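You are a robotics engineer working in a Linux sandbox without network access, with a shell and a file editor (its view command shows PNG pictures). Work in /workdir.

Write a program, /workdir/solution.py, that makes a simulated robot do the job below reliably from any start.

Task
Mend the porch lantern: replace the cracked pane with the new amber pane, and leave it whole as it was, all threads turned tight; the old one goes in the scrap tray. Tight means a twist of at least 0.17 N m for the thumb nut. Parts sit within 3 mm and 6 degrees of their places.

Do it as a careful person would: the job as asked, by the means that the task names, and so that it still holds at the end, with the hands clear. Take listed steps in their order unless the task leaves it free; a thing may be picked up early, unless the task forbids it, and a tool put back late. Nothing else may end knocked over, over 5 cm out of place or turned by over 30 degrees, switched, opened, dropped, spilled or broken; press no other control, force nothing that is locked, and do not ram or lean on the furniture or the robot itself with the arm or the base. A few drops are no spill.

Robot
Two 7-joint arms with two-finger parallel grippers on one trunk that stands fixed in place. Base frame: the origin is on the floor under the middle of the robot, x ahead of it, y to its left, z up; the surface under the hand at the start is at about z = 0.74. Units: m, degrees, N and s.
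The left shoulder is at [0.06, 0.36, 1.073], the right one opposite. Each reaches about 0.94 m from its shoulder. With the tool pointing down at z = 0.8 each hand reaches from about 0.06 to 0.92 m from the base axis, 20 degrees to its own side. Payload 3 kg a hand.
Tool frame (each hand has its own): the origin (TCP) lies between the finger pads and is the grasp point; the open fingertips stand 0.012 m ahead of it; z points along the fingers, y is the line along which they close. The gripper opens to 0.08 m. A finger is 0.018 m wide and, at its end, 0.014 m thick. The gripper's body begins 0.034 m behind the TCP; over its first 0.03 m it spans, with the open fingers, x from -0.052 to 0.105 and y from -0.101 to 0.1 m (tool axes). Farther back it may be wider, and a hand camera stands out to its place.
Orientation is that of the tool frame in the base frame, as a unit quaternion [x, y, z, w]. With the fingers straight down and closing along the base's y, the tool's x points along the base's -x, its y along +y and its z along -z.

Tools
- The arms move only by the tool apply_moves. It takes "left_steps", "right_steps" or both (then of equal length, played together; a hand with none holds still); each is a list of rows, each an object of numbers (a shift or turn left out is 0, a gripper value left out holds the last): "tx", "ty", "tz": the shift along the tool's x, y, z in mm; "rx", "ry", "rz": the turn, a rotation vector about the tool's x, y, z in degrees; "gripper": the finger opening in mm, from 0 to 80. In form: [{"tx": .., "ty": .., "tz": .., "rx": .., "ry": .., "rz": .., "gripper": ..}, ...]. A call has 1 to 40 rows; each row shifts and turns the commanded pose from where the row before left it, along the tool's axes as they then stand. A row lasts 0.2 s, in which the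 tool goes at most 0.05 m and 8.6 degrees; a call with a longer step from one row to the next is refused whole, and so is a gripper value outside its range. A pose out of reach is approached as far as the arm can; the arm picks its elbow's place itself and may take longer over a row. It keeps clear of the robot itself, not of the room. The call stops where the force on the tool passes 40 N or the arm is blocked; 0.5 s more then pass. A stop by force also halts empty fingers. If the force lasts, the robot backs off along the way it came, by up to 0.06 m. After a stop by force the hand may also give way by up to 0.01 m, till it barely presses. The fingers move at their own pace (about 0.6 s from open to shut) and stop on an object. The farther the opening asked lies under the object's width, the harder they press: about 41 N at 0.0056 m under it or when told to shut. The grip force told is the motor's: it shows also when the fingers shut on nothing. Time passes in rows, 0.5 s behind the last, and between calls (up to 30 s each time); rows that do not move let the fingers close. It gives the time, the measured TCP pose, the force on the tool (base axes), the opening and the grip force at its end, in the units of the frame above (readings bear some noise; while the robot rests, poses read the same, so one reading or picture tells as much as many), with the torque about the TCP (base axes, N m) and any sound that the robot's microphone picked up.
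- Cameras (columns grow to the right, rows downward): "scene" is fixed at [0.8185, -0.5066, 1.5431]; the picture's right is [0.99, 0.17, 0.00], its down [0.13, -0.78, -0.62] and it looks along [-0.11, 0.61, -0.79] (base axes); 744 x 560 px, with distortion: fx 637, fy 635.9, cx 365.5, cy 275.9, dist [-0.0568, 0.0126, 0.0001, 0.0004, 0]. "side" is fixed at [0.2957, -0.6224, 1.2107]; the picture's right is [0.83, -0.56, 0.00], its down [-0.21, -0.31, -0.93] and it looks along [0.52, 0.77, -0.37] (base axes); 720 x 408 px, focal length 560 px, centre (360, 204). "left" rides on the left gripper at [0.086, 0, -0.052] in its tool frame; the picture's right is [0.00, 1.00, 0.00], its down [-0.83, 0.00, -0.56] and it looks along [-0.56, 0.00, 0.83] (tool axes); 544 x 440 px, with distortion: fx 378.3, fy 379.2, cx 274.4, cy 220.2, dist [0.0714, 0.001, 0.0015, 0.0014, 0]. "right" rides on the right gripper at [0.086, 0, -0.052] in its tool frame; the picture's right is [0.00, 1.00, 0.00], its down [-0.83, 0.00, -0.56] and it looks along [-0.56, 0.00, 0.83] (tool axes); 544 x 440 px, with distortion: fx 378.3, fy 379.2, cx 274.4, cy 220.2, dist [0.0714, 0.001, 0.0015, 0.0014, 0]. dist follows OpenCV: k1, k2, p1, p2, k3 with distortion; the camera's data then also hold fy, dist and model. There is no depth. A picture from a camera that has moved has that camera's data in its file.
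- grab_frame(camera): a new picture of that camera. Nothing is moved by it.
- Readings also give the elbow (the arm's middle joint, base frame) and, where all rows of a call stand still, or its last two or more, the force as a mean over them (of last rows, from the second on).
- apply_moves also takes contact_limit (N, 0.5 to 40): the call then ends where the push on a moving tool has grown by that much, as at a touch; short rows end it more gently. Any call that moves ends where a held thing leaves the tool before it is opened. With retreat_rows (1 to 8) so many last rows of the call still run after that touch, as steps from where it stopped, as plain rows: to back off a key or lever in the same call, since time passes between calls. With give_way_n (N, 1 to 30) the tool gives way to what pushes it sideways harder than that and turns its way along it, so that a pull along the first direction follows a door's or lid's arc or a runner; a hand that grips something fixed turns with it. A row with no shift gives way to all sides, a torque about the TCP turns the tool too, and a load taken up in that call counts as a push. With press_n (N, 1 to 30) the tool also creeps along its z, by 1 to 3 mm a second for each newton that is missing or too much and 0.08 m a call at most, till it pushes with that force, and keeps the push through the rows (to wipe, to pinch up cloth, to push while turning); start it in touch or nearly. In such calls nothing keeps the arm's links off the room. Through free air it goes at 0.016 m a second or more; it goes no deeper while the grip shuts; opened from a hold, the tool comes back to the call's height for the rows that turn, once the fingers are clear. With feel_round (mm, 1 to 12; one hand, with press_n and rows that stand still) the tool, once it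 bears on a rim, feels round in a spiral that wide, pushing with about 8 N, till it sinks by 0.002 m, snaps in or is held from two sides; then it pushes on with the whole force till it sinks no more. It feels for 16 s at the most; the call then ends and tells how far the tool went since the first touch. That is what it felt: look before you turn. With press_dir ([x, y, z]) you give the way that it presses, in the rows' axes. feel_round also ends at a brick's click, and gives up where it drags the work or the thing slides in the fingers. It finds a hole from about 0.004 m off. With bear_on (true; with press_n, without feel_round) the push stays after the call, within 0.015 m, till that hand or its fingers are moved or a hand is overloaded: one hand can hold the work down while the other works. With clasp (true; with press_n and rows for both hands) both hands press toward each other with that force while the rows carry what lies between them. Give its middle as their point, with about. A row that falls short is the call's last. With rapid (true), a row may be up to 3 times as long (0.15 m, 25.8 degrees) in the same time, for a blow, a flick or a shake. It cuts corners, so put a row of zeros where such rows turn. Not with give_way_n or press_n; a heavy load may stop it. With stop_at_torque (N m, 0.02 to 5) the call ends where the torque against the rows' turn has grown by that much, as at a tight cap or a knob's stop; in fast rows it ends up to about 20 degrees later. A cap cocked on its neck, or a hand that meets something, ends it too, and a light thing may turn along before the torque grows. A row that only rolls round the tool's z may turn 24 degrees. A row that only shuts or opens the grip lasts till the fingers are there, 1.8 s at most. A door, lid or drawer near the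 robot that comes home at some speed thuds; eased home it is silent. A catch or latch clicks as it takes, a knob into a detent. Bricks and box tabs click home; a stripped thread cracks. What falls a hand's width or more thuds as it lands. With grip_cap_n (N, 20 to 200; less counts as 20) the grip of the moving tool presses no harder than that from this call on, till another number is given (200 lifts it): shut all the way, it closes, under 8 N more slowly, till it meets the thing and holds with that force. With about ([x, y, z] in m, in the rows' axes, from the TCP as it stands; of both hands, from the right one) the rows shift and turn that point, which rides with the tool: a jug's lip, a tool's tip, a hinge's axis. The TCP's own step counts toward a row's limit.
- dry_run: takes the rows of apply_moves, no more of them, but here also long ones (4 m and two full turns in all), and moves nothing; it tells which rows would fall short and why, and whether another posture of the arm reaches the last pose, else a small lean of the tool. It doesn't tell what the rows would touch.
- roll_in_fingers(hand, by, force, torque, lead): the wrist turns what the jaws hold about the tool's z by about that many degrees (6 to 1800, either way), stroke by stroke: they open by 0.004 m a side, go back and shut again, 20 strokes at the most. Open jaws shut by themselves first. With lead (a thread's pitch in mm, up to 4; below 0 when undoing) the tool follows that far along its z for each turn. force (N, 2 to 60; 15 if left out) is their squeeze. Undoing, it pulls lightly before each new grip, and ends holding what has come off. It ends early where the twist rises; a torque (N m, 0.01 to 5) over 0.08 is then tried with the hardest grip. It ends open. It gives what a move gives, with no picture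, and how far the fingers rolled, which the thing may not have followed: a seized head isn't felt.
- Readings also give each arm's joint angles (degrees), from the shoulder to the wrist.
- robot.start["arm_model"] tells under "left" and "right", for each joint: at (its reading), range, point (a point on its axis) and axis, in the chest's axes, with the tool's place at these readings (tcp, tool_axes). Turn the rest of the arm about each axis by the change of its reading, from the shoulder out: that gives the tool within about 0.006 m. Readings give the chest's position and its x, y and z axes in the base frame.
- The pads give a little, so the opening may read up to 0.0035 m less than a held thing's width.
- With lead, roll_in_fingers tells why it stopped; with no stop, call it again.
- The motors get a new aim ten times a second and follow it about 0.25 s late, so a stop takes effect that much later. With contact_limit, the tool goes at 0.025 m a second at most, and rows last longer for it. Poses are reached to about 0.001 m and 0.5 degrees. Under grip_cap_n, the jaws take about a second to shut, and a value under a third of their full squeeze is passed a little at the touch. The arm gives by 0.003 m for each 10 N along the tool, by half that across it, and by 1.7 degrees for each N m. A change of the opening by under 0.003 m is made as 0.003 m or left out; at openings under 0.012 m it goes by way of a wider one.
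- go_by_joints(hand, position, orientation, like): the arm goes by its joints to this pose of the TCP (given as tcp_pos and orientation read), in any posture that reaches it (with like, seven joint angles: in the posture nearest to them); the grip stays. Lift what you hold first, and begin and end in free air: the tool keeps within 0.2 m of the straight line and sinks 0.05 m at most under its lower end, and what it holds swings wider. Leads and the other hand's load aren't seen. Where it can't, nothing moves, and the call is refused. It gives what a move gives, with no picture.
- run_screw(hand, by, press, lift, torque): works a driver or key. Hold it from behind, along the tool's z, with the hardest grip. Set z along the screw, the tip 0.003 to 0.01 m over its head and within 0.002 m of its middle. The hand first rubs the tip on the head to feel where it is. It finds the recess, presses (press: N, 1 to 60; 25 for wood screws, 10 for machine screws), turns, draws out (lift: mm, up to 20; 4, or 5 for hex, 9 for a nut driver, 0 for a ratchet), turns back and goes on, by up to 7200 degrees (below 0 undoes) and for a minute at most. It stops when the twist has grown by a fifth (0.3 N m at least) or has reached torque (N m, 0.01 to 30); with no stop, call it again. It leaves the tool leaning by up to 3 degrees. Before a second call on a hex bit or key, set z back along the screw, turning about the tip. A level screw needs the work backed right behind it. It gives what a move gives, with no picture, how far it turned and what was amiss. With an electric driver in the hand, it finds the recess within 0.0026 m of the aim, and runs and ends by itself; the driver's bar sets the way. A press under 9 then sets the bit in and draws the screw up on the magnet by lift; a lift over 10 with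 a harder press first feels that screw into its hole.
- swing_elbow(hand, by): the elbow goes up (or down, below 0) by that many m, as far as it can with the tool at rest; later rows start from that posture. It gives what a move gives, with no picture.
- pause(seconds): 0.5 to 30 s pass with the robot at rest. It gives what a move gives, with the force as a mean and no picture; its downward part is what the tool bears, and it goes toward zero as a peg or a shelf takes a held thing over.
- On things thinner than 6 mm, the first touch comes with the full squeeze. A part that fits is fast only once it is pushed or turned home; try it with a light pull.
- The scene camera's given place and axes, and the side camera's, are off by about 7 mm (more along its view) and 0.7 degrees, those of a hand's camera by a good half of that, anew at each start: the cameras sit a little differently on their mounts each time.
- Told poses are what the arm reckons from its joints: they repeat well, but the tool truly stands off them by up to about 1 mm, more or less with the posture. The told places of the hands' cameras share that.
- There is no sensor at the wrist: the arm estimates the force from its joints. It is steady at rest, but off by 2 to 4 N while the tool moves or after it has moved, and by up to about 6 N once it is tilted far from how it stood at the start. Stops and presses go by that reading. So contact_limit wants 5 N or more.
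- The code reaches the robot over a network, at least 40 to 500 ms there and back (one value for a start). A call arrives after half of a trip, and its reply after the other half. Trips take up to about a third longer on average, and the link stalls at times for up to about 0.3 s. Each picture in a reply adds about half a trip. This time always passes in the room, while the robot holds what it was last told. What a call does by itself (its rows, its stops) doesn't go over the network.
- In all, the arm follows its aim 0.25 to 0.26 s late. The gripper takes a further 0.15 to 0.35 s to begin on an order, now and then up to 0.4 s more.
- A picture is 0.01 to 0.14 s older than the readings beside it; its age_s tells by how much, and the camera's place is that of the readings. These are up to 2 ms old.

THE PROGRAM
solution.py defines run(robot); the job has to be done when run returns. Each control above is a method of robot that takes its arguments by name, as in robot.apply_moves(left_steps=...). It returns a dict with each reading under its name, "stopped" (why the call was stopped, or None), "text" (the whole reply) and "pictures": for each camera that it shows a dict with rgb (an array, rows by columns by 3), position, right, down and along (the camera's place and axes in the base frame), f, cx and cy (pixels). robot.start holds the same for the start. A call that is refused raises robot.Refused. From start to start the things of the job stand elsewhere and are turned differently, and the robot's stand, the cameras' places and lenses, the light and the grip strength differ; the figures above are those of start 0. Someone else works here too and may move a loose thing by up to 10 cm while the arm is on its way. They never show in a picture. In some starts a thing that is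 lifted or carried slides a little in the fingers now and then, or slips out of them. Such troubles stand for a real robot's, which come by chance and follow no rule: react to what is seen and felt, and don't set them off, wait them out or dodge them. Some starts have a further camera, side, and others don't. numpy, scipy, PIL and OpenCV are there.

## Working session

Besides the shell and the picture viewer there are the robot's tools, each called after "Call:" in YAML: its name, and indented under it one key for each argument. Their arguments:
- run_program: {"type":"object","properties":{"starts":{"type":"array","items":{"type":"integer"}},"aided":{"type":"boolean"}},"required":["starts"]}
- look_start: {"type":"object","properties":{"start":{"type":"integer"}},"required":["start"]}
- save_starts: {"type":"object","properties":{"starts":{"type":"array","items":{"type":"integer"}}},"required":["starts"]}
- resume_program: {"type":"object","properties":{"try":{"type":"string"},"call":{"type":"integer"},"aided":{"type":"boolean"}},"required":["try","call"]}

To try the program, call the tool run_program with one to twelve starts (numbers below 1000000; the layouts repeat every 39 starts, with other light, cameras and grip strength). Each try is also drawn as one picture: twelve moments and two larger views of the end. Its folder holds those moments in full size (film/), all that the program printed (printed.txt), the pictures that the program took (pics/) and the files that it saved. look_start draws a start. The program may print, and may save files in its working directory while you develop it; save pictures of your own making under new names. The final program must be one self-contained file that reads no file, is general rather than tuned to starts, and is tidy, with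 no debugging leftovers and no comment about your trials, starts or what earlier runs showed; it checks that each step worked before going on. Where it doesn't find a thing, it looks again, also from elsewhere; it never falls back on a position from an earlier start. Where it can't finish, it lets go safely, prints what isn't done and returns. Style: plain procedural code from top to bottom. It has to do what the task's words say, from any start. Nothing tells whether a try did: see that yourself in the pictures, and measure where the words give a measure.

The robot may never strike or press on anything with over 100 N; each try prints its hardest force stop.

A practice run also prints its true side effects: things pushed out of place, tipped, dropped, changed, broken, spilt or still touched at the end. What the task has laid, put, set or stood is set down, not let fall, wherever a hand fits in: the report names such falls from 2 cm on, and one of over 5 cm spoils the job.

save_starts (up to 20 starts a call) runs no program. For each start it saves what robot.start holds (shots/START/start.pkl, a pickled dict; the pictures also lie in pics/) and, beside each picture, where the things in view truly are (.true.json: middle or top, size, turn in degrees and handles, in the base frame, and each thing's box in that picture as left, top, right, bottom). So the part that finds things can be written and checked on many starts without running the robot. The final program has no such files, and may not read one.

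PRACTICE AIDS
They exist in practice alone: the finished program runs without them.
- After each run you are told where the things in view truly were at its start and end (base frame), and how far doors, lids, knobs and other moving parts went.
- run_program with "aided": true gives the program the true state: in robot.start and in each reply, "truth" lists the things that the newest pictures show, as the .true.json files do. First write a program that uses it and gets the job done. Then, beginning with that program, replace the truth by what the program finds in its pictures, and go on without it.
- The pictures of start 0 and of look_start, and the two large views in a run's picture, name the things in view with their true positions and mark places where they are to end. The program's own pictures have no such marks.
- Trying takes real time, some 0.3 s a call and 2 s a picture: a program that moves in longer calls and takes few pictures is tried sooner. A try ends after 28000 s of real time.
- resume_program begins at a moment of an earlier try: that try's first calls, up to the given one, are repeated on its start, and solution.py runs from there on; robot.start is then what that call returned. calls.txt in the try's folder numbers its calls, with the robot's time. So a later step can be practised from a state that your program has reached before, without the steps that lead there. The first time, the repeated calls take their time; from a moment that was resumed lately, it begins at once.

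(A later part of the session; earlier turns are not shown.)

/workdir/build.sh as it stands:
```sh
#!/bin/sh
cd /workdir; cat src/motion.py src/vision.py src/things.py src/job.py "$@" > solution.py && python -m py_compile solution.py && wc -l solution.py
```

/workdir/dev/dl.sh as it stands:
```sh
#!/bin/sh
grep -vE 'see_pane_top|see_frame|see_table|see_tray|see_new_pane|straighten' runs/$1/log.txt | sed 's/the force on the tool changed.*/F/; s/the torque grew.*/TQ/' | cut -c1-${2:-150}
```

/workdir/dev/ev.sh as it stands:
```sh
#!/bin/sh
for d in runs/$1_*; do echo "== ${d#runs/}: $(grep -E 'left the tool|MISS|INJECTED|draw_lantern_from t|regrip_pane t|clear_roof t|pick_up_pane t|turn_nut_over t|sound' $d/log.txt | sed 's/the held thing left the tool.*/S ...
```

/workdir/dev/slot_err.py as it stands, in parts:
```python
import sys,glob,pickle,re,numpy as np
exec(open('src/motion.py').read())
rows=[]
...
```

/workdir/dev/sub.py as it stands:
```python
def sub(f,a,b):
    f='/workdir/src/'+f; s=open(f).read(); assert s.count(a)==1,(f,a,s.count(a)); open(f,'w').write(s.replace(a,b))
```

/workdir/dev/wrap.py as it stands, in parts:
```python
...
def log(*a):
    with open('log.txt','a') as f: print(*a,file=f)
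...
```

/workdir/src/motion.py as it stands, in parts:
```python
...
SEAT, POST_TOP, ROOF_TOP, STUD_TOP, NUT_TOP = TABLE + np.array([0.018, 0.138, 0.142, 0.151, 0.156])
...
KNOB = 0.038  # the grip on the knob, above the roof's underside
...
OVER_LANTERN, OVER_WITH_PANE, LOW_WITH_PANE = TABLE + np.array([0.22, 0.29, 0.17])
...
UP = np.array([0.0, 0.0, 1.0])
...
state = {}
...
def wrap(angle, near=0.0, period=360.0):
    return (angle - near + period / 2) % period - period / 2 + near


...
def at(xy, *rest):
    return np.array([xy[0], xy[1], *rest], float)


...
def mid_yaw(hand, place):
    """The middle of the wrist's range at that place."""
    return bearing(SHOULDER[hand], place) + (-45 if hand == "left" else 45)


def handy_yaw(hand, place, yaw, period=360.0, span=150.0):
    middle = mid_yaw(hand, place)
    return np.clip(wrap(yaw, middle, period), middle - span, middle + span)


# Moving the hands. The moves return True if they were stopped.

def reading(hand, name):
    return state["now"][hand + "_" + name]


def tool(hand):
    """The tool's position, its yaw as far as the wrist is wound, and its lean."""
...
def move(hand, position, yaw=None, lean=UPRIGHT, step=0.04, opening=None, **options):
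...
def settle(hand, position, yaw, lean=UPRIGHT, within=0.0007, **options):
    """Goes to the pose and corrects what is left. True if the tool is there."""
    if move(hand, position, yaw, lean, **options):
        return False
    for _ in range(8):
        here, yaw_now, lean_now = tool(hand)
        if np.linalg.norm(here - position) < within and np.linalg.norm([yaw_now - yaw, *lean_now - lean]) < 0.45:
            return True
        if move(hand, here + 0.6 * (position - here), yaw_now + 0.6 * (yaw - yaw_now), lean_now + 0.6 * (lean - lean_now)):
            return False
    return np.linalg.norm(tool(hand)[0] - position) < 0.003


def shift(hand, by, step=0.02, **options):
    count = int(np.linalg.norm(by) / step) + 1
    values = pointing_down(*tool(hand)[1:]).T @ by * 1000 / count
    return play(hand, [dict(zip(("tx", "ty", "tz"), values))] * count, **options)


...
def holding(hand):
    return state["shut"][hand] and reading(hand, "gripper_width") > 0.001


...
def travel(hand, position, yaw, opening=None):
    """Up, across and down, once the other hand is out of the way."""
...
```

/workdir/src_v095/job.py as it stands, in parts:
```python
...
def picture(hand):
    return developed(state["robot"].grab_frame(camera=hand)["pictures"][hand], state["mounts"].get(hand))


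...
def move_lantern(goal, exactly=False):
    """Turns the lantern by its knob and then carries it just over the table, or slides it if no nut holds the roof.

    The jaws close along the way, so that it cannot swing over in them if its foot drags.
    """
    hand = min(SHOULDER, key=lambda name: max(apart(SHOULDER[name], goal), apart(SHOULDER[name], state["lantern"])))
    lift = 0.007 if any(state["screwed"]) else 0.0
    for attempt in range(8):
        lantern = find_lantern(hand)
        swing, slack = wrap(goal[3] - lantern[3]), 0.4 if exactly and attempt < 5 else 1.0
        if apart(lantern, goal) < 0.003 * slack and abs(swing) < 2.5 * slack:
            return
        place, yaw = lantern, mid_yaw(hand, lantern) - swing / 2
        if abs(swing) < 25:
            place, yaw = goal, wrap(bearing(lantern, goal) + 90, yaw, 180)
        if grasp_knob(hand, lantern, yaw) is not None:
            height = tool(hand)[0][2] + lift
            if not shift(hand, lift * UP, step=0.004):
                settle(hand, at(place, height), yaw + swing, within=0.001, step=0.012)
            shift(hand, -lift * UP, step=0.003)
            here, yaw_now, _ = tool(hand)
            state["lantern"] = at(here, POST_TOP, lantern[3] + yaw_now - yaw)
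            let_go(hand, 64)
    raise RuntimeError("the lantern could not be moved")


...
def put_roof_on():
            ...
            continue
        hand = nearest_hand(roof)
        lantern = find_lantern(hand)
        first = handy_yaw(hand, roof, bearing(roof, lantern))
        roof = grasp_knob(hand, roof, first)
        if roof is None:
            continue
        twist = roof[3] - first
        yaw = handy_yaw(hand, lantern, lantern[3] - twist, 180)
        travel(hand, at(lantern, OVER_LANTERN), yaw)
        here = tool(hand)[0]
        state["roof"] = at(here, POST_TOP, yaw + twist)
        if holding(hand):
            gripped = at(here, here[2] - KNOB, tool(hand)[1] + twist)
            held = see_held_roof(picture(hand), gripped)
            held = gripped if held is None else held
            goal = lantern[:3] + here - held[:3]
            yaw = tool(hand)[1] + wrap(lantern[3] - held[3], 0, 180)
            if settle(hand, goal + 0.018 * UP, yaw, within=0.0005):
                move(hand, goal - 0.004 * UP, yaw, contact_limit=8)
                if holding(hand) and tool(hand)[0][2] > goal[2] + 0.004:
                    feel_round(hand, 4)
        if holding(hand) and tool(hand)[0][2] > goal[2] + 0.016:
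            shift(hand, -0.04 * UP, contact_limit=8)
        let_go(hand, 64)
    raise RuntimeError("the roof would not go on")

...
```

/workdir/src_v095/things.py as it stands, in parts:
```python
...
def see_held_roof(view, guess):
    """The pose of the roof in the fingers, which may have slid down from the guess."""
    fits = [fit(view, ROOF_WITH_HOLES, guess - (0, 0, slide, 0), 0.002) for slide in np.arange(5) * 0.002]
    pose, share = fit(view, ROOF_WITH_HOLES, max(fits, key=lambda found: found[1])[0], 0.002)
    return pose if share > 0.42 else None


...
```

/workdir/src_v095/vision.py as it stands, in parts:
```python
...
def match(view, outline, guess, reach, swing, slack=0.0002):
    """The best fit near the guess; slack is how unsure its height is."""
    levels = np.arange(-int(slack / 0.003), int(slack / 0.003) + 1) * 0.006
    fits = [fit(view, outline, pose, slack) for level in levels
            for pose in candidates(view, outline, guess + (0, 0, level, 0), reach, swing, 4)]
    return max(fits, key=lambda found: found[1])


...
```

View /workdir/v/a.png

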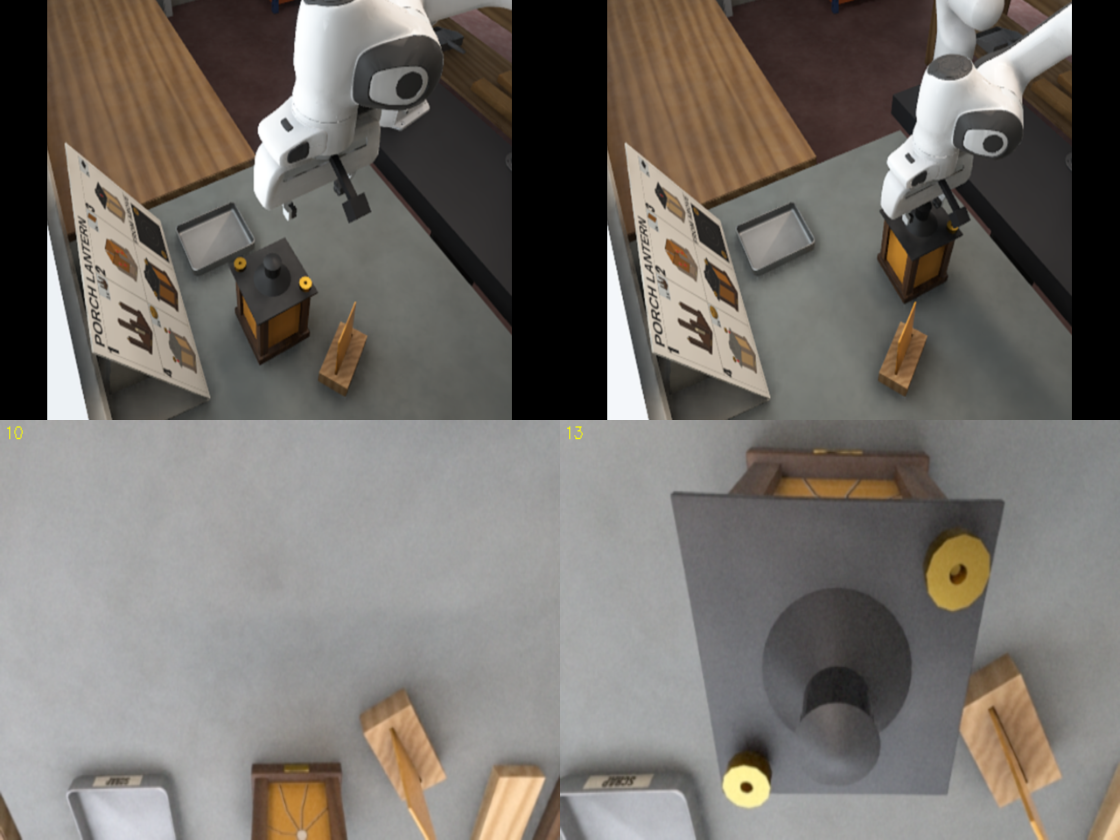

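```bash
cd /workdir && python - <<'E'
exec(open('dev/sub.py').read())
sub('motion.py','''            return True
        if move(hand, here + 0.6 * (position - here),''','''            return True
        if np.linalg.norm(reading(hand, "wrist_force")) > 15:
            return False
        if move(hand, here + 0.6 * (position - here),''')
sub('motion.py','''    """Goes to the pose and corrects what is left. True if the tool is there."""''','''    """Goes to the pose and corrects what is left, unless something is in the way. True if the tool is there."""''')
sub('job.py','''            shift(hand, -lift * UP, step=0.003)
''','''            shift(hand, -lift * UP, step=0.002, contact_limit=10)
''')
sub('job.py','''        yaw = handy_yaw(hand, lantern, lantern[3] - twist, 180)
        travel(hand, at(lantern, OVER_LANTERN), yaw)
        here = tool(hand)[0]
        state["roof"] = at(here, POST_TOP, yaw + twist)
        if holding(hand):
            gripped = at(here, here[2] - KNOB, tool(hand)[1] + twist)
            held = see_held_roof(picture(hand), gripped)
            held = gripped if held is None else held
            goal = lantern[:3] + here - held[:3]
            yaw = tool(hand)[1] + wrap(lantern[3] - held[3], 0, 180)
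''','''        as_it_was = abs(wrap(lantern[3] - twist - mid_yaw(hand, lantern))) < 140
        travel(hand, at(lantern, OVER_LANTERN), handy_yaw(hand, lantern, lantern[3] - twist, 360 if as_it_was else 180))
        here, yaw, _ = tool(hand)
        state["roof"] = at(here, POST_TOP, yaw + twist)
        if holding(hand):
            gripped = at(here, here[2] - KNOB, yaw + twist)
            held = see_held_roof(picture(hand), gripped)
            held = gripped if held is None else held
            goal = lantern[:3] + here - held[:3]
            yaw += wrap(lantern[3] - held[3], 0, 180)
''')
E
cat dev/res.py; python dev/res.py 096_start220 11 'state["work"]=np.array([0.4425,0.0247,0.878,0.0]); move_lantern(state["work"])'
```

```text
"""res.py RUN PIC 'python body'  -> builds solution.py that restores the state saved with picture PIC and runs the body; prints the call number"""
import sys,glob,pickle,re,os,numpy as np
run,n,body=sys.argv[1],int(sys.argv[2]),sys.argv[3]
d=pickle.load(open(glob.glob('runs/%s/%03d_*.pkl'%(run,n))[0],'rb'))
calls=[l.split() for l in open('runs/%s/calls.txt'%run)]
g=[c for c in calls if len(c)>3 and c[3]=='grab_frame']
first=pickle.load(open(sorted(glob.glob('runs/%s/[0-9]*.pkl'%run))[0],'rb'))
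c=min(g,key=lambda c:abs(float(c[1])-d['clock']-0.2))
np.set_printoptions(precision=8)
src='''

from numpy import array
def run(robot):
    state.clear()
    state.update(%r)
    state.update(robot=robot, now=robot.pause(seconds=0.5))
    try:
%s
        print("ok")
    except (RuntimeError, robot.Refused) as trouble:
        print("Stopped", trouble)
'''%(d.get('state',{}),'\n'.join('        '+l for l in body.split('\n')))
open('/tmp/res_body.py','w').write(src)
os.system('./build.sh /tmp/res_body.py dev/wrap.py '+' '.join(sys.argv[4:]))
print('call',c[:2],'clock',d['clock'])
1736 solution.py
call ['26', '56.9'] clock 56.6
```

Call:
resume_program:
  try: "runs/096_start220"
  call: 26
  aided: true

```text
start 220: the program ran to its end; ended at 135 s after 49 calls; force stops 0; side effects: lantern frame was pushed out of place; picture: runs/097_start220/film.png
truly, at the start (base frame, m): amber pane middle [0.587, 0.176, 0.807], turned 33.0 degrees; amber pane middle [0.678, -0.001, 0.817], turned 0.0 degrees; amber pane middle [0.724, 0.045, 0.817], turned 90.0 degrees; amber pane middle [0.678, 0.091, 0.817], turned -180.0 degrees; lantern roof middle [0.678, 0.045, 0.905], turned -90.0 degrees; thumb nut middle [0.632, 0.091, 0.889], turned -90.0 degrees; thumb nut middle [0.724, -0.001, 0.889], turned -90.0 degrees; cracked pane middle [0.632, 0.045, 0.817], turned -90.0 degrees; scrap tray top [0.708, -0.19, 0.744], turned -90.0 degrees; aluminum fence middle [0.698, 0.417, 0.766], turned 0.0 degrees; stop peg middle [0.658, 0.468, 0.767], turned -90.0 degrees; pine blank middle [0.698, 0.333, 0.749], turned 0.0 degrees; pane stand middle [0.585, 0.178, 0.755], turned 33.0 degrees; peg holder middle [0.698, 0.44, 0.75], turned -90.0 degrees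; scrap tray middle [0.708, -0.19, 0.752], turned -90.0 degrees; stop peg middle [0.738, 0.468, 0.767], turned -90.0 degrees
truly, at the end (base frame, m): amber pane middle [0.587, 0.176, 0.807], turned 33.0 degrees; amber pane middle [0.489, 0.026, 0.817], turned 90.0 degrees; amber pane middle [0.443, 0.071, 0.817], turned -180.0 degrees; lantern roof middle [0.443, 0.025, 0.905], turned -90.0 degrees; thumb nut middle [0.397, 0.071, 0.889], turned -90.0 degrees; thumb nut middle [0.49, -0.02, 0.889], turned -90.0 degrees; cracked pane middle [0.397, 0.025, 0.817], turned -90.0 degrees; scrap tray top [0.708, -0.19, 0.744], turned -90.0 degrees; lantern frame middle [0.443, 0.025, 0.815], turned -90.0 degrees; pane stand middle [0.585, 0.178, 0.755], turned 33.0 degrees; scrap tray middle [0.708, -0.19, 0.752], turned -90.0 degrees
ok
clock 134.1 pics 7 cpu 3
```

```bash
cd /workdir && cut -c1-170 runs/097_start220/log.txt; python dev/res.py 096_start220 81 'state["roof"][3]=-181.1; put_roof_on()'
```

```text
> move_lantern t58 [0.4425 0.0247 0.8780 0.0000]
 see_roof #1 [0.6775 0.0449 0.8780 -0.0673] q0.90 T:roof d[-0.5, -0.1] z0.905 y-90 t0
 see_roof #2 [0.6777 0.0449 0.8781 -0.0169] q0.88 T:roof d[-0.3, -0.1] z0.905 y-90 t0
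 grasp ok t72 [0.6776 0.0452 0.9158] w0.0329
 ! t82 l [0.4456 0.0244 0.9260] y-85 w0.033 the force on the tool changed by as much as was aske
 see_roof #3 [0.4536 0.0252 0.8781 -0.9319] q0.90 T:roof d[-0.4, -0.8] z0.905 y-91 t0
 see_roof #4 [0.4537 0.0257 0.8778 -0.8635] q0.85 T:roof d[-0.3, -0.3] z0.905 y-91 t0
 grasp ok t98 [0.4539 0.0260 0.9159] w0.0329
 ! t105 l [0.4464 0.0232 0.9260] y-86 w0.033 the force on the tool changed by as much as was aske
 see_roof #5 [0.4473 0.0246 0.8779 -0.8341] q0.91 T:roof d[-0.7, -0.4] z0.905 y-91 t0
 see_roof #6 [0.4475 0.0243 0.8778 -0.7747] q0.83 T:roof d[-0.5, -0.7] z0.905 y-91 t0
 grasp ok t123 [0.4477 0.0246 0.9162] w0.033
 see_roof #7 [0.4429 0.0252 0.8779 0.2253] q0.91 T:roof d[-0.1, 0.2] z0.905 y-90 t0
1737 solution.py
call ['422', '837.9'] clock 837.7
```

Call:
resume_program:
  try: "runs/096_start220"
  call: 422
  aided: true

```text
start 220: the program ran to its end; ended at 961 s after 37 calls; force stops 1, the hardest at 44 N; side effects: lantern frame was pushed out of place; picture: runs/098_start220/film.png
truly, at the start (base frame, m): amber pane middle [0.587, 0.176, 0.807], turned 33.0 degrees; amber pane middle [0.678, -0.001, 0.817], turned 0.0 degrees; amber pane middle [0.724, 0.045, 0.817], turned 90.0 degrees; amber pane middle [0.678, 0.091, 0.817], turned -180.0 degrees; lantern roof middle [0.678, 0.045, 0.905], turned -90.0 degrees; thumb nut middle [0.632, 0.091, 0.889], turned -90.0 degrees; thumb nut middle [0.724, -0.001, 0.889], turned -90.0 degrees; cracked pane middle [0.632, 0.045, 0.817], turned -90.0 degrees; scrap tray top [0.708, -0.19, 0.744], turned -90.0 degrees; aluminum fence middle [0.698, 0.417, 0.766], turned 0.0 degrees; stop peg middle [0.658, 0.468, 0.767], turned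 -90.0 degrees; pine blank middle [0.698, 0.333, 0.749], turned 0.0 degrees; pane stand middle [0.585, 0.178, 0.755], turned 33.0 degrees; peg holder middle [0.698, 0.44, 0.75], turned -90.0 degrees; scrap tray middle [0.708, -0.19, 0.752], turned -90.0 degrees; stop peg middle [0.738, 0.468, 0.767], turned -90.0 degrees
truly, at the end (base frame, m): amber pane middle [0.521, 0.031, 0.741], turned -88.0 degrees; amber pane middle [0.366, -0.113, 0.817], turned 176.0 degrees; amber pane middle [0.317, -0.156, 0.817], turned -94.0 degrees; lantern roof middle [0.364, -0.159, 0.905], turned 86.0 degrees; thumb nut middle [0.406, -0.208, 0.889], turned 90.0 degrees; thumb nut middle [0.321, -0.11, 0.889], turned 97.0 degrees; cracked pane middle [0.409, -0.162, 0.817], turned 86.0 degrees; scrap tray top [0.7, -0.191, 0.744], turned -90.0 degrees; lantern frame middle [0.363, -0.159, 0.815], turned 86.0 degrees
Stopped the roof is not to be seen
clock 960.1 pics 9 cpu 72
```

```bash
cd /workdir && ./build.sh dev/wrap.py
```

```text
1723 solution.py
```

Call:
run_program:
  starts: [220,224,225,226,227,228,229,230,231,232,233,234]
  aided: false

```text
start 220: the program ran to its end; ended at 1383 s after 730 calls; force stops 0; side effects: none; picture: runs/099_start220/film.png
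truly, at the start (base frame, m): amber pane middle [0.587, 0.176, 0.807], turned 33.0 degrees; amber pane middle [0.678, -0.001, 0.817], turned 0.0 degrees; amber pane middle [0.724, 0.045, 0.817], turned 90.0 degrees; amber pane middle [0.678, 0.091, 0.817], turned -180.0 degrees; lantern roof middle [0.678, 0.045, 0.905], turned -90.0 degrees; thumb nut middle [0.632, 0.091, 0.889], turned -90.0 degrees; thumb nut middle [0.724, -0.001, 0.889], turned -90.0 degrees; cracked pane middle [0.632, 0.045, 0.817], turned -90.0 degrees; scrap tray top [0.708, -0.19, 0.744], turned -90.0 degrees; aluminum fence middle [0.698, 0.417, 0.766], turned 0.0 degrees; stop peg middle [0.658, 0.468, 0.767], turned -90.0 degrees; pine blank middle [0.698, 0.333, 0.749], turned 0.0 degrees; pane stand middle [0.585, 0.178, 0.755], turned 33.0 degrees; peg holder middle [0.698, 0.44, 0.75], turned -90.0 degrees; scrap tray middle [0.708, -0.19, 0.752], turned -90.0 degrees; stop peg middle [0.738, 0.468, 0.767], turned -90.0 degrees
truly, at the end (base frame, m): amber pane middle [0.631, 0.046, 0.817], turned 90.0 degrees; amber pane middle [0.724, 0.046, 0.817], turned 90.0 degrees; amber pane middle [0.678, 0.092, 0.817], turned 180.0 degrees; lantern roof middle [0.678, 0.045, 0.905], turned -90.0 degrees; thumb nut middle [0.632, 0.092, 0.889], turned 72.0 degrees; thumb nut middle [0.724, -0.001, 0.889], turned 98.0 degrees; cracked pane middle [0.725, -0.191, 0.745], turned 90.0 degrees; scrap tray top [0.708, -0.19, 0.744], turned -90.0 degrees; star knob middle [0.57, 0.545, 0.752], turned 90.0 degrees
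A part has slipped out of the right hand.
The lantern is mended.
clock 1383.1 pics 121 cpu 68

start 224: the program ran to its end; ended at 1263 s after 728 calls; force stops 0; side effects: none; picture: runs/099_start224/film.png
truly, at the start (base frame, m): amber pane middle [0.689, 0.236, 0.807], turned 6.0 degrees; amber pane middle [0.728, 0.049, 0.817], turned 0.0 degrees; amber pane middle [0.728, 0.141, 0.817], turned -180.0 degrees; lantern roof middle [0.728, 0.095, 0.905], turned -90.0 degrees; thumb nut middle [0.682, 0.141, 0.889], turned -90.0 degrees; thumb nut middle [0.774, 0.049, 0.889], turned -90.0 degrees; cracked pane middle [0.682, 0.095, 0.817], turned -90.0 degrees; scrap tray top [0.758, -0.14, 0.744], turned -90.0 degrees; pane stand middle [0.689, 0.239, 0.755], turned 6.0 degrees
truly, at the end (base frame, m): amber pane middle [0.683, 0.095, 0.817], turned 90.0 degrees; amber pane middle [0.729, 0.142, 0.817], turned -180.0 degrees; lantern roof middle [0.729, 0.096, 0.905], turned -90.0 degrees; thumb nut middle [0.683, 0.142, 0.889], turned 86.0 degrees; thumb nut middle [0.775, 0.05, 0.889], turned 25.0 degrees; cracked pane middle [0.775, -0.141, 0.745], turned 90.0 degrees; scrap tray top [0.758, -0.14, 0.744], turned -90.0 degrees; star knob middle [0.62, 0.595, 0.752], turned 90.0 degrees
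A part has slipped out of the right hand.
The lantern is mended.
clock 1263.2 pics 118 cpu 65

start 225: the program ran to its end; ended at 1380 s after 685 calls; force stops 0; side effects: none; picture: runs/099_start225/film.png
truly, at the start (base frame, m): amber pane middle [0.785, 0.244, 0.807], turned 36.0 degrees; amber pane middle [0.728, 0.049, 0.817], turned 0.0 degrees; amber pane middle [0.728, 0.141, 0.817], turned -180.0 degrees; lantern roof middle [0.728, 0.095, 0.905], turned -90.0 degrees; thumb nut middle [0.682, 0.141, 0.889], turned -90.0 degrees; thumb nut middle [0.774, 0.049, 0.889], turned -90.0 degrees; cracked pane middle [0.682, 0.095, 0.817], turned -90.0 degrees; scrap tray top [0.758, -0.14, 0.744], turned -90.0 degrees; pine blank middle [0.748, 0.383, 0.749], turned 0.0 degrees; pane stand middle [0.783, 0.247, 0.755], turned 36.0 degrees; lantern frame middle [0.728, 0.095, 0.815], turned -90.0 degrees; scrap tray middle [0.758, -0.14, 0.752], turned -90.0 degrees; aluminum fence middle [0.748, 0.467, 0.766], turned 0.0 degrees; stop peg middle [0.708, 0.518, 0.767], turned -90.0 degrees
truly, at the end (base frame, m): amber pane middle [0.683, 0.095, 0.817], turned 90.0 degrees; lantern roof middle [0.729, 0.095, 0.905], turned -90.0 degrees; thumb nut middle [0.683, 0.141, 0.889], turned 106.0 degrees; thumb nut middle [0.775, 0.049, 0.889], turned 33.0 degrees; cracked pane middle [0.775, -0.142, 0.745], turned 90.0 degrees
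The lantern is mended.
clock 1380.0 pics 114 cpu 62

start 226: the program ran to its end; ended at 1225 s after 706 calls; force stops 0; side effects: none; picture: runs/099_start226/film.png
truly, at the start (base frame, m): amber pane middle [0.628, 0.17, 0.807], turned -24.0 degrees; amber pane middle [0.728, -0.001, 0.817], turned 0.0 degrees; amber pane middle [0.774, 0.045, 0.817], turned 90.0 degrees; amber pane middle [0.728, 0.091, 0.817], turned -180.0 degrees; lantern roof middle [0.728, 0.045, 0.905], turned -90.0 degrees; thumb nut middle [0.682, 0.091, 0.889], turned -90.0 degrees; thumb nut middle [0.774, -0.001, 0.889], turned -90.0 degrees; cracked pane middle [0.682, 0.045, 0.817], turned -90.0 degrees; scrap tray top [0.758, -0.19, 0.744], turned -90.0 degrees; pane stand middle [0.629, 0.173, 0.755], turned -24.0 degrees; scrap tray middle [0.758, -0.19, 0.752], turned -90.0 degrees; aluminum fence middle [0.748, 0.417, 0.766], turned 0.0 degrees; stop peg middle [0.708, 0.468, 0.767], turned -90.0 degrees; pine blank middle [0.748, 0.333, 0.749], turned 0.0 degrees; peg holder middle [0.748, 0.44, 0.75], turned -90.0 degrees; star knob middle [0.62, 0.545, 0.752], turned 90.0 degrees
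truly, at the end (base frame, m): amber pane middle [0.682, 0.044, 0.817], turned 90.0 degrees; amber pane middle [0.728, -0.001, 0.817], turned 0.0 degrees; amber pane middle [0.774, 0.045, 0.817], turned 90.0 degrees; amber pane middle [0.728, 0.091, 0.817], turned -180.0 degrees; lantern roof middle [0.728, 0.044, 0.905], turned -90.0 degrees; thumb nut middle [0.682, 0.09, 0.889], turned 78.0 degrees; thumb nut middle [0.774, -0.001, 0.889], turned 54.0 degrees; cracked pane middle [0.775, -0.19, 0.745], turned 90.0 degrees; scrap tray top [0.758, -0.19, 0.744], turned -90.0 degrees; star knob middle [0.62, 0.545, 0.752], turned 90.0 degrees
The lantern is mended.
clock 1224.9 pics 116 cpu 64

start 227: the program ran to its end; ended at 1226 s after 702 calls; force stops 0; side effects: none; picture: runs/099_start227/film.png
truly, at the start (base frame, m): amber pane middle [0.699, 0.286, 0.807], turned -31.0 degrees; amber pane middle [0.678, 0.099, 0.817], turned 0.0 degrees; amber pane middle [0.678, 0.191, 0.817], turned -180.0 degrees; lantern roof middle [0.678, 0.145, 0.905], turned -90.0 degrees; thumb nut middle [0.632, 0.191, 0.889], turned -90.0 degrees; thumb nut middle [0.724, 0.099, 0.889], turned -90.0 degrees; cracked pane middle [0.632, 0.145, 0.817], turned -90.0 degrees; scrap tray top [0.708, -0.09, 0.744], turned -90.0 degrees; scrap tray middle [0.708, -0.09, 0.752], turned -90.0 degrees; lantern leaflet middle [0.933, 0.001, 0.873], turned -87.0 degrees; lantern frame middle [0.678, 0.145, 0.815], turned -90.0 degrees
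truly, at the end (base frame, m): amber pane middle [0.632, 0.145, 0.817], turned 90.0 degrees; lantern roof middle [0.678, 0.145, 0.905], turned -90.0 degrees; thumb nut middle [0.632, 0.191, 0.889], turned 85.0 degrees; thumb nut middle [0.724, 0.099, 0.889], turned 57.0 degrees; cracked pane middle [0.726, -0.09, 0.745], turned 90.0 degrees; scrap tray top [0.708, -0.09, 0.744], turned -90.0 degrees; star knob middle [0.57, 0.645, 0.752], turned 90.0 degrees; stop peg middle [0.658, 0.568, 0.767], turned -90.0 degrees; aluminum fence middle [0.698, 0.517, 0.766], turned 0.0 degrees
The lantern is mended.
clock 1226.0 pics 115 cpu 65

start 228: the program ran to its end; ended at 1276 s after 759 calls; force stops 0; side effects: none; picture: runs/099_start228/film.png
truly, at the start (base frame, m): amber pane middle [0.801, 0.108, 0.807], turned 5.0 degrees; amber pane middle [0.678, -0.051, 0.817], turned 0.0 degrees; amber pane middle [0.678, 0.041, 0.817], turned -180.0 degrees; lantern roof middle [0.678, -0.005, 0.905], turned -90.0 degrees; thumb nut middle [0.632, 0.041, 0.889], turned -90.0 degrees; thumb nut middle [0.724, -0.051, 0.889], turned -90.0 degrees; cracked pane middle [0.632, -0.005, 0.817], turned -90.0 degrees; scrap tray top [0.708, -0.24, 0.744], turned -90.0 degrees; scrap tray middle [0.708, -0.24, 0.752], turned -90.0 degrees; pine blank middle [0.698, 0.283, 0.749], turned 0.0 degrees; lantern frame middle [0.678, -0.005, 0.815], turned -90.0 degrees; aluminum fence middle [0.698, 0.367, 0.766], turned 0.0 degrees; lantern leaflet middle [0.905, -0.163, 0.873], turned -89.0 degrees; pane stand middle [0.8, 0.111, 0.755], turned 5.0 degrees; stop peg middle [0.658, 0.418, 0.767], turned -90.0 degrees; peg holder middle [0.698,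 0.39, 0.75], turned -90.0 degrees
truly, at the end (base frame, m): amber pane middle [0.633, -0.006, 0.817], turned 90.0 degrees; amber pane middle [0.679, -0.052, 0.817], turned 0.0 degrees; lantern roof middle [0.678, -0.005, 0.905], turned -90.0 degrees; thumb nut middle [0.632, 0.04, 0.889], turned 83.0 degrees; thumb nut middle [0.725, -0.051, 0.889], turned 50.0 degrees; cracked pane middle [0.725, -0.241, 0.745], turned 90.0 degrees; scrap tray top [0.708, -0.24, 0.744], turned -90.0 degrees; star knob middle [0.57, 0.495, 0.752], turned 90.0 degrees
The lantern is mended.
clock 1276.4 pics 120 cpu 65

start 229: the program ran to its end; ended at 1201 s after 703 calls; force stops 0; side effects: none; picture: runs/099_start229/film.png
truly, at the start (base frame, m): amber pane middle [0.766, 0.199, 0.807], turned -31.0 degrees; amber pane middle [0.678, -0.001, 0.817], turned 0.0 degrees; amber pane middle [0.678, 0.091, 0.817], turned -180.0 degrees; lantern roof middle [0.678, 0.045, 0.905], turned -90.0 degrees; thumb nut middle [0.632, 0.091, 0.889], turned -90.0 degrees; thumb nut middle [0.724, -0.001, 0.889], turned -90.0 degrees; cracked pane middle [0.632, 0.045, 0.817], turned -90.0 degrees; scrap tray top [0.708, -0.19, 0.744], turned -90.0 degrees; scrap tray middle [0.708, -0.19, 0.752], turned -90.0 degrees; pine blank middle [0.698, 0.333, 0.749], turned 0.0 degrees; aluminum fence middle [0.698, 0.417, 0.766], turned 0.0 degrees; pane stand middle [0.767, 0.202, 0.755], turned -31.0 degrees; lantern frame middle [0.678, 0.045, 0.815], turned -90.0 degrees; stop peg middle [0.658, 0.468, 0.767], turned -90.0 degrees; peg holder middle [0.698, 0.44, 0.75], turned -90.0 degrees; stop peg middle [0.738, 0.468, 0.767], turned -90.0 degrees
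truly, at the end (base frame, m): amber pane middle [0.631, 0.044, 0.817], turned 90.0 degrees; amber pane middle [0.678, -0.002, 0.817], turned 0.0 degrees; lantern roof middle [0.678, 0.044, 0.905], turned -90.0 degrees; thumb nut middle [0.632, 0.09, 0.889], turned 84.0 degrees; thumb nut middle [0.724, -0.002, 0.889], turned 47.0 degrees; cracked pane middle [0.725, -0.19, 0.745], turned 90.0 degrees; scrap tray top [0.708, -0.19, 0.744], turned -90.0 degrees; star knob middle [0.57, 0.545, 0.752], turned 90.0 degrees; stop peg middle [0.658, 0.468, 0.767], turned -90.0 degrees
The lantern is mended.
clock 1201.1 pics 115 cpu 63

start 230: the program ran to its end; ended at 1579 s after 773 calls; force stops 0; side effects: none; picture: runs/099_start230/film.png
truly, at the start (base frame, m): amber pane middle [0.809, 0.222, 0.807], turned 13.0 degrees; amber pane middle [0.678, -0.001, 0.817], turned 0.0 degrees; amber pane middle [0.678, 0.091, 0.817], turned -180.0 degrees; lantern roof middle [0.678, 0.045, 0.905], turned -90.0 degrees; thumb nut middle [0.632, 0.091, 0.889], turned -90.0 degrees; thumb nut middle [0.724, -0.001, 0.889], turned -90.0 degrees; cracked pane middle [0.632, 0.045, 0.817], turned -90.0 degrees; scrap tray top [0.708, -0.19, 0.744], turned -90.0 degrees; pine blank middle [0.698, 0.333, 0.749], turned 0.0 degrees; aluminum fence middle [0.698, 0.417, 0.766], turned 0.0 degrees; pane stand middle [0.808, 0.225, 0.755], turned 13.0 degrees; stop peg middle [0.658, 0.468, 0.767], turned -90.0 degrees; peg holder middle [0.698, 0.44, 0.75], turned -90.0 degrees; lantern frame middle [0.678, 0.045, 0.815], turned -90.0 degrees; stop peg middle [0.738, 0.468, 0.767], turned -90.0 degrees; scrap tray middle [0.708, -0.19, 0.752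], turned -90.0 degrees
truly, at the end (base frame, m): amber pane middle [0.633, 0.046, 0.817], turned 90.0 degrees; amber pane middle [0.678, -0.001, 0.817], turned 0.0 degrees; amber pane middle [0.679, 0.092, 0.817], turned 180.0 degrees; lantern roof middle [0.679, 0.046, 0.905], turned -90.0 degrees; thumb nut middle [0.633, 0.092, 0.889], turned 106.0 degrees; thumb nut middle [0.724, 0.0, 0.889], turned 3.0 degrees; cracked pane middle [0.725, -0.19, 0.745], turned 90.0 degrees; scrap tray top [0.708, -0.19, 0.744], turned -90.0 degrees; star knob middle [0.57, 0.545, 0.752], turned 90.0 degrees; stop peg middle [0.658, 0.468, 0.767], turned -90.0 degrees
The lantern is mended.
clock 1578.4 pics 124 cpu 69

start 231: the program ran to its end; ended at 1342 s after 751 calls; force stops 0; side effects: none; picture: runs/099_start231/film.png
truly, at the start (base frame, m): amber pane middle [0.731, 0.168, 0.807], turned 5.0 degrees; amber pane middle [0.728, -0.051, 0.817], turned 0.0 degrees; amber pane middle [0.774, -0.005, 0.817], turned 90.0 degrees; amber pane middle [0.728, 0.041, 0.817], turned -180.0 degrees; lantern roof middle [0.728, -0.005, 0.905], turned -90.0 degrees; thumb nut middle [0.682, 0.041, 0.889], turned -90.0 degrees; thumb nut middle [0.774, -0.051, 0.889], turned -90.0 degrees; cracked pane middle [0.682, -0.005, 0.817], turned -90.0 degrees; scrap tray top [0.758, -0.24, 0.744], turned -90.0 degrees; scrap tray middle [0.758, -0.24, 0.752], turned -90.0 degrees
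truly, at the end (base frame, m): amber pane middle [0.682, -0.004, 0.817], turned 90.0 degrees; amber pane middle [0.774, -0.004, 0.817], turned 90.0 degrees; amber pane middle [0.728, 0.042, 0.817], turned -180.0 degrees; lantern roof middle [0.729, -0.004, 0.905], turned -89.0 degrees; thumb nut middle [0.682, 0.042, 0.889], turned 115.0 degrees; thumb nut middle [0.775, -0.05, 0.889], turned 73.0 degrees; cracked pane middle [0.775, -0.238, 0.745], turned 90.0 degrees; scrap tray top [0.758, -0.24, 0.744], turned -90.0 degrees; star knob middle [0.62, 0.495, 0.752], turned 90.0 degrees
The lantern is mended.
clock 1341.9 pics 117 cpu 64

start 232: the program ran to its end; ended at 1436 s after 801 calls; force stops 0; side effects: none; picture: runs/099_start232/film.png
truly, at the start (base frame, m): amber pane middle [0.728, 0.198, 0.807], turned 19.0 degrees; amber pane middle [0.678, -0.001, 0.817], turned 0.0 degrees; amber pane middle [0.678, 0.091, 0.817], turned -180.0 degrees; lantern roof middle [0.678, 0.045, 0.905], turned -90.0 degrees; thumb nut middle [0.632, 0.091, 0.889], turned -90.0 degrees; thumb nut middle [0.724, -0.001, 0.889], turned -90.0 degrees; cracked pane middle [0.632, 0.045, 0.817], turned -90.0 degrees; scrap tray top [0.708, -0.19, 0.744], turned -90.0 degrees; pine blank middle [0.698, 0.333, 0.749], turned 0.0 degrees; scrap tray middle [0.708, -0.19, 0.752], turned -90.0 degrees; aluminum fence middle [0.698, 0.417, 0.766], turned 0.0 degrees; stop peg middle [0.658, 0.468, 0.767], turned -90.0 degrees; pane stand middle [0.727, 0.201, 0.755], turned 19.0 degrees; lantern frame middle [0.678, 0.045, 0.815], turned -90.0 degrees; peg holder middle [0.698, 0.44, 0.75], turned -90.0 degrees; star knob middle [0.57, 0.545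, 0.752], turned 90.0 degrees
truly, at the end (base frame, m): amber pane middle [0.632, 0.045, 0.817], turned 90.0 degrees; amber pane middle [0.678, -0.001, 0.817], turned 0.0 degrees; lantern roof middle [0.678, 0.045, 0.905], turned -90.0 degrees; thumb nut middle [0.632, 0.091, 0.889], turned 114.0 degrees; thumb nut middle [0.724, -0.001, 0.889], turned -151.0 degrees; cracked pane middle [0.725, -0.192, 0.745], turned 90.0 degrees; scrap tray top [0.708, -0.19, 0.744], turned -90.0 degrees; star knob middle [0.57, 0.545, 0.752], turned 90.0 degrees; stop peg middle [0.658, 0.468, 0.767], turned -90.0 degrees
A part has slipped out of the left hand.
The lantern is mended.
clock 1436.2 pics 141 cpu 76

start 233: the program ran to its end; ended at 1349 s after 790 calls; force stops 0; side effects: none; picture: runs/099_start233/film.png
truly, at the start (base frame, m): amber pane middle [0.832, 0.153, 0.807], turned 16.0 degrees; amber pane middle [0.728, -0.051, 0.817], turned 0.0 degrees; amber pane middle [0.728, 0.041, 0.817], turned -180.0 degrees; lantern roof middle [0.728, -0.005, 0.905], turned -90.0 degrees; thumb nut middle [0.682, 0.041, 0.889], turned -90.0 degrees; thumb nut middle [0.774, -0.051, 0.889], turned -90.0 degrees; cracked pane middle [0.682, -0.005, 0.817], turned -90.0 degrees; scrap tray top [0.758, -0.24, 0.744], turned -90.0 degrees; scrap tray middle [0.758, -0.24, 0.752], turned -90.0 degrees; pine blank middle [0.748, 0.283, 0.749], turned 0.0 degrees; aluminum fence middle [0.748, 0.367, 0.766], turned 0.0 degrees; lantern frame middle [0.728, -0.005, 0.815], turned -90.0 degrees; stop peg middle [0.708, 0.418, 0.767], turned -90.0 degrees
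truly, at the end (base frame, m): amber pane middle [0.682, -0.004, 0.817], turned 91.0 degrees; amber pane middle [0.729, -0.05, 0.817], turned 1.0 degrees; amber pane middle [0.728, 0.043, 0.817], turned -179.0 degrees; lantern roof middle [0.728, -0.004, 0.905], turned -89.0 degrees; thumb nut middle [0.682, 0.041, 0.889], turned 77.0 degrees; thumb nut middle [0.775, -0.049, 0.889], turned 53.0 degrees; cracked pane middle [0.775, -0.242, 0.745], turned 90.0 degrees; scrap tray top [0.758, -0.24, 0.744], turned -90.0 degrees
The lantern is mended.
clock 1349.0 pics 130 cpu 75

start 234: the program ran to its end; ended at 1300 s after 745 calls; force stops 0; side effects: none; picture: runs/099_start234/film.png
truly, at the start (base frame, m): amber pane middle [0.752, 0.181, 0.807], turned 36.0 degrees; amber pane middle [0.728, -0.001, 0.817], turned 0.0 degrees; amber pane middle [0.728, 0.091, 0.817], turned -180.0 degrees; lantern roof middle [0.728, 0.045, 0.905], turned -90.0 degrees; thumb nut middle [0.682, 0.091, 0.889], turned -90.0 degrees; thumb nut middle [0.774, -0.001, 0.889], turned -90.0 degrees; cracked pane middle [0.682, 0.045, 0.817], turned -90.0 degrees; scrap tray top [0.768, -0.101, 0.744], turned 95.0 degrees; pine blank middle [0.748, 0.333, 0.749], turned 0.0 degrees; aluminum fence middle [0.748, 0.417, 0.766], turned 0.0 degrees; pane stand middle [0.75, 0.184, 0.755], turned 36.0 degrees; scrap tray middle [0.768, -0.101, 0.752], turned 95.0 degrees; stop peg middle [0.708, 0.468, 0.767], turned -90.0 degrees; lantern frame middle [0.728, 0.045, 0.815], turned -90.0 degrees; peg holder middle [0.748, 0.44, 0.75], turned -90.0 degrees; stop peg middle [0.788, 0.468, 0.767], turned -90.0 degrees
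truly, at the end (base frame, m): amber pane middle [0.682, 0.046, 0.817], turned 90.0 degrees; amber pane middle [0.729, 0.0, 0.817], turned 0.0 degrees; lantern roof middle [0.729, 0.046, 0.905], turned -90.0 degrees; thumb nut middle [0.682, 0.092, 0.889], turned 75.0 degrees; thumb nut middle [0.775, 0.001, 0.889], turned 109.0 degrees; cracked pane middle [0.786, -0.104, 0.745], turned -85.0 degrees; scrap tray top [0.768, -0.101, 0.744], turned 95.0 degrees; star knob middle [0.62, 0.545, 0.752], turned 90.0 degrees
A part has slipped out of the right hand.
The lantern is mended.
clock 1300.1 pics 125 cpu 68
```

```bash
cd /workdir && sh dev/ev.sh 099 | grep -v ': $'; python - <<'E'
import glob,re
for d in sorted(glob.glob('runs/099_*')+glob.glob('runs/096_*')):
    L=open(d+'/log.txt').read().split('\n'); out=[]; cur=None
    for l in L:
        s=l.strip()
        if s.startswith('> tighten'): cur=[]
        elif cur is not None and s.startswith('spin'):
            m=re.match(r'spin (\S+) of (\S+) Tz (\S+) > (\S+)',s); cur.append(abs(float(m[4])))
        elif cur is not None and s.startswith('lantern_turn #'): lt=s.split()[-1]
        elif cur is not None and s.startswith('tighten #'): out.append('%.2f/%s/%s'%(max(cur),lt,s.split()[-1][0])); cur=None
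    print(d[5:],out,end=' | ')
E
sh dev/dl.sh 099_start233 130 | awk '/> put_nuts_on/,/> put_lantern_back/' | grep -v -E 'see_roof|spin|see_nut ' | head -70
```

```text
== 099_start220:  ! t790 r [0.3634 -0.1603 0.9557] y66 w0.0 SLIP;
== 099_start224:  ! t701 r [0.4137 -0.1091 0.9609] y66 w0.0 SLIP;
== 099_start230:  grasp MISS t820 [0.3626 -0.1593 0.8281] w0.0643;
== 099_start232:  ! t799 l [0.4572 0.1668 0.9592] y-17 w0.0 SLIP; > clear_roof t799;
== 099_start234:  ! t539 r [0.6275 -0.0661 0.9512] y93 w0.0 SLIP; > pick_up_pane t553 [0.6275 -0.0661 0.9512] True;
096_start212 ['0.20/-19.6/T', '0.24/-15.47/T'] | 096_start213 ['0.16/-18.85/T', '0.26/-8.83/T'] | 096_start214 ['0.25/-17.68/T', '0.29/-13.08/T'] | 096_start215 ['0.38/-20.57/T', '0.28/-21.28/T'] | 096_start216 ['0.48/-18.43/T', '0.42/-17.83/T'] | 096_start217 ['0.15/-15.93/T', '0.41/-18.45/T'] | 096_start218 ['0.18/-18.4/T', '0.43/-20.76/T'] | 096_start219 ['0.40/-16.18/T', '0.34/-26.42/T'] | 096_start220 ['0.31/-14.88/T', '0.33/-17.49/T'] | 096_start221 ['0.10/-10.89/T', '0.26/-17.05/T'] | 096_start222 ['0.12/-15.61/T', '0.16/-20.8/T'] | 096_start223 ['0.37/-15.54/T', '0.47/-17.72/T'] | 099_start220 ['0.24/-16.42/T', '0.49/-18.84/T'] | 099_start224 ['0.23/-18.58/T', '0.33/-16.92/T'] | 099_start225 ['0.30/-18.57/T', '0.44/-14.75/T'] | 099_start226 ['0.19/-20.67/T', '0.15/-14.67/T'] | 099_start227 ['0.56/-18/T', '0.56/-50/T'] | 099_start228 ['0.19/-13.92/T', '0.27/-18.28/T'] | 099_start229 ['0.31/-19.63/T', '0.38/-44.73/T'] | 099_start230 ['0.45/-19.99/T', '0.31/-26.1/T'] | 099_start231 ['0.28/-17.52/T', '0.28/-17.5/T'] | 099_start232 ['0.17/-20.81/T', '0.12/-8.572/T'] | 099_start233 ['0.28/-16.06/T', '0.17/-37.17/T'] | 099_start234 ['0.52/-20.14/T', '0.30/-13.86/T'] | > put_nuts_on t775
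 > start_nut t784 1
  > fetch_nut t784
   see_nuts_on #87 ([0.4813 0.2198 0.7490],[0.4274 0.1727 0.7490])
   see_nuts_on #88 ([0.4270 0.1690 0.7490],[0.4826 0.2159 0.7490])
   grasp ok t803 [0.4268 0.1690 0.7552] w0.0221
   > centre_nut t803
   centre_nut #89 True
  see_stud #90 [0.4477 0.0202 0.8910]
  ! t821 l [0.4478 0.0203 0.9063] y58 w0.0215 F
  ! t838 l [0.4494 0.0242 0.9030] y59 w0.0215 feel
  > lantern_turn t843
  lantern_turn #91 -1.368
 start_nut #92 True
 > tighten t852 1
  grasp ok t863 [0.4485 0.0232 0.9038] w0.0215
  > run_nut t863 [0.4485 0.0228 0.9039] -1980
  run_nut #93 [0.4485 0.0228 0.9015]
  > lantern_turn t927
  lantern_turn #94 -0.1081
  grasp ok t944 [0.4497 0.0229 0.9011] w0.0222
  > lantern_turn t950
  lantern_turn #96 0.2456
  grasp ok t967 [0.4494 0.0230 0.9022] w0.0223
  > lantern_turn t974
  lantern_turn #98 -0.3933
  grasp ok t990 [0.4495 0.0229 0.9012] w0.0229
  ! t992 l [0.4495 0.0227 0.9012] y-35 w0.0229 TQ
  > lantern_turn t994
  lantern_turn #100 -1.571
  grasp ok t1008 [0.4496 0.0236 0.9014] w0.0229
  ! t1009 l [0.4494 0.0234 0.9014] y-32 w0.0229 TQ
  > lantern_turn t1012
  lantern_turn #102 -16.06
 tighten #103 True
 > start_nut t1024 0
  > fetch_nut t1024
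   see_nuts_on #105 ([0.4809 0.2187 0.7490])
   see_nuts_on #106 ([0.4816 0.2163 0.7490])
   grasp ok t1042 [0.4816 0.2163 0.7548] w0.0228
   > centre_nut t1042
   centre_nut #107 True
  see_stud #108 [0.5103 -0.0931 0.8910]
  ! t1064 l [0.5104 -0.0938 0.9056] y53 w0.0227 F
  ! t1081 l [0.5129 -0.0908 0.9021] y55 w0.0226 feel
  > lantern_turn t1086
  lantern_turn #109 -2.231
 start_nut #110 True
 > tighten t1094 0
  grasp ok t1108 [0.5129 -0.0920 0.9035] w0.0224
  > run_nut t1108 [0.5133 -0.0915 0.9039] -1980
  run_nut #111 [0.5133 -0.0915 0.9015]
  > lantern_turn t1176
  lantern_turn #112 -4.184
  grasp ok t1192 [0.5136 -0.0920 0.9024] w0.0227
  > lantern_turn t1199
  lantern_turn #114 0.05863
  grasp ok t1214 [0.5138 -0.0921 0.9016] w0.0215
  > lantern_turn t1222
  lantern_turn #116 -1.993
  grasp ok t1236 [0.5138 -0.0924 0.9007] w0.0229
  > lantern_turn t1243
  lantern_turn #119 -37.17
 tighten #120 True
> put_lantern_back t1257
```

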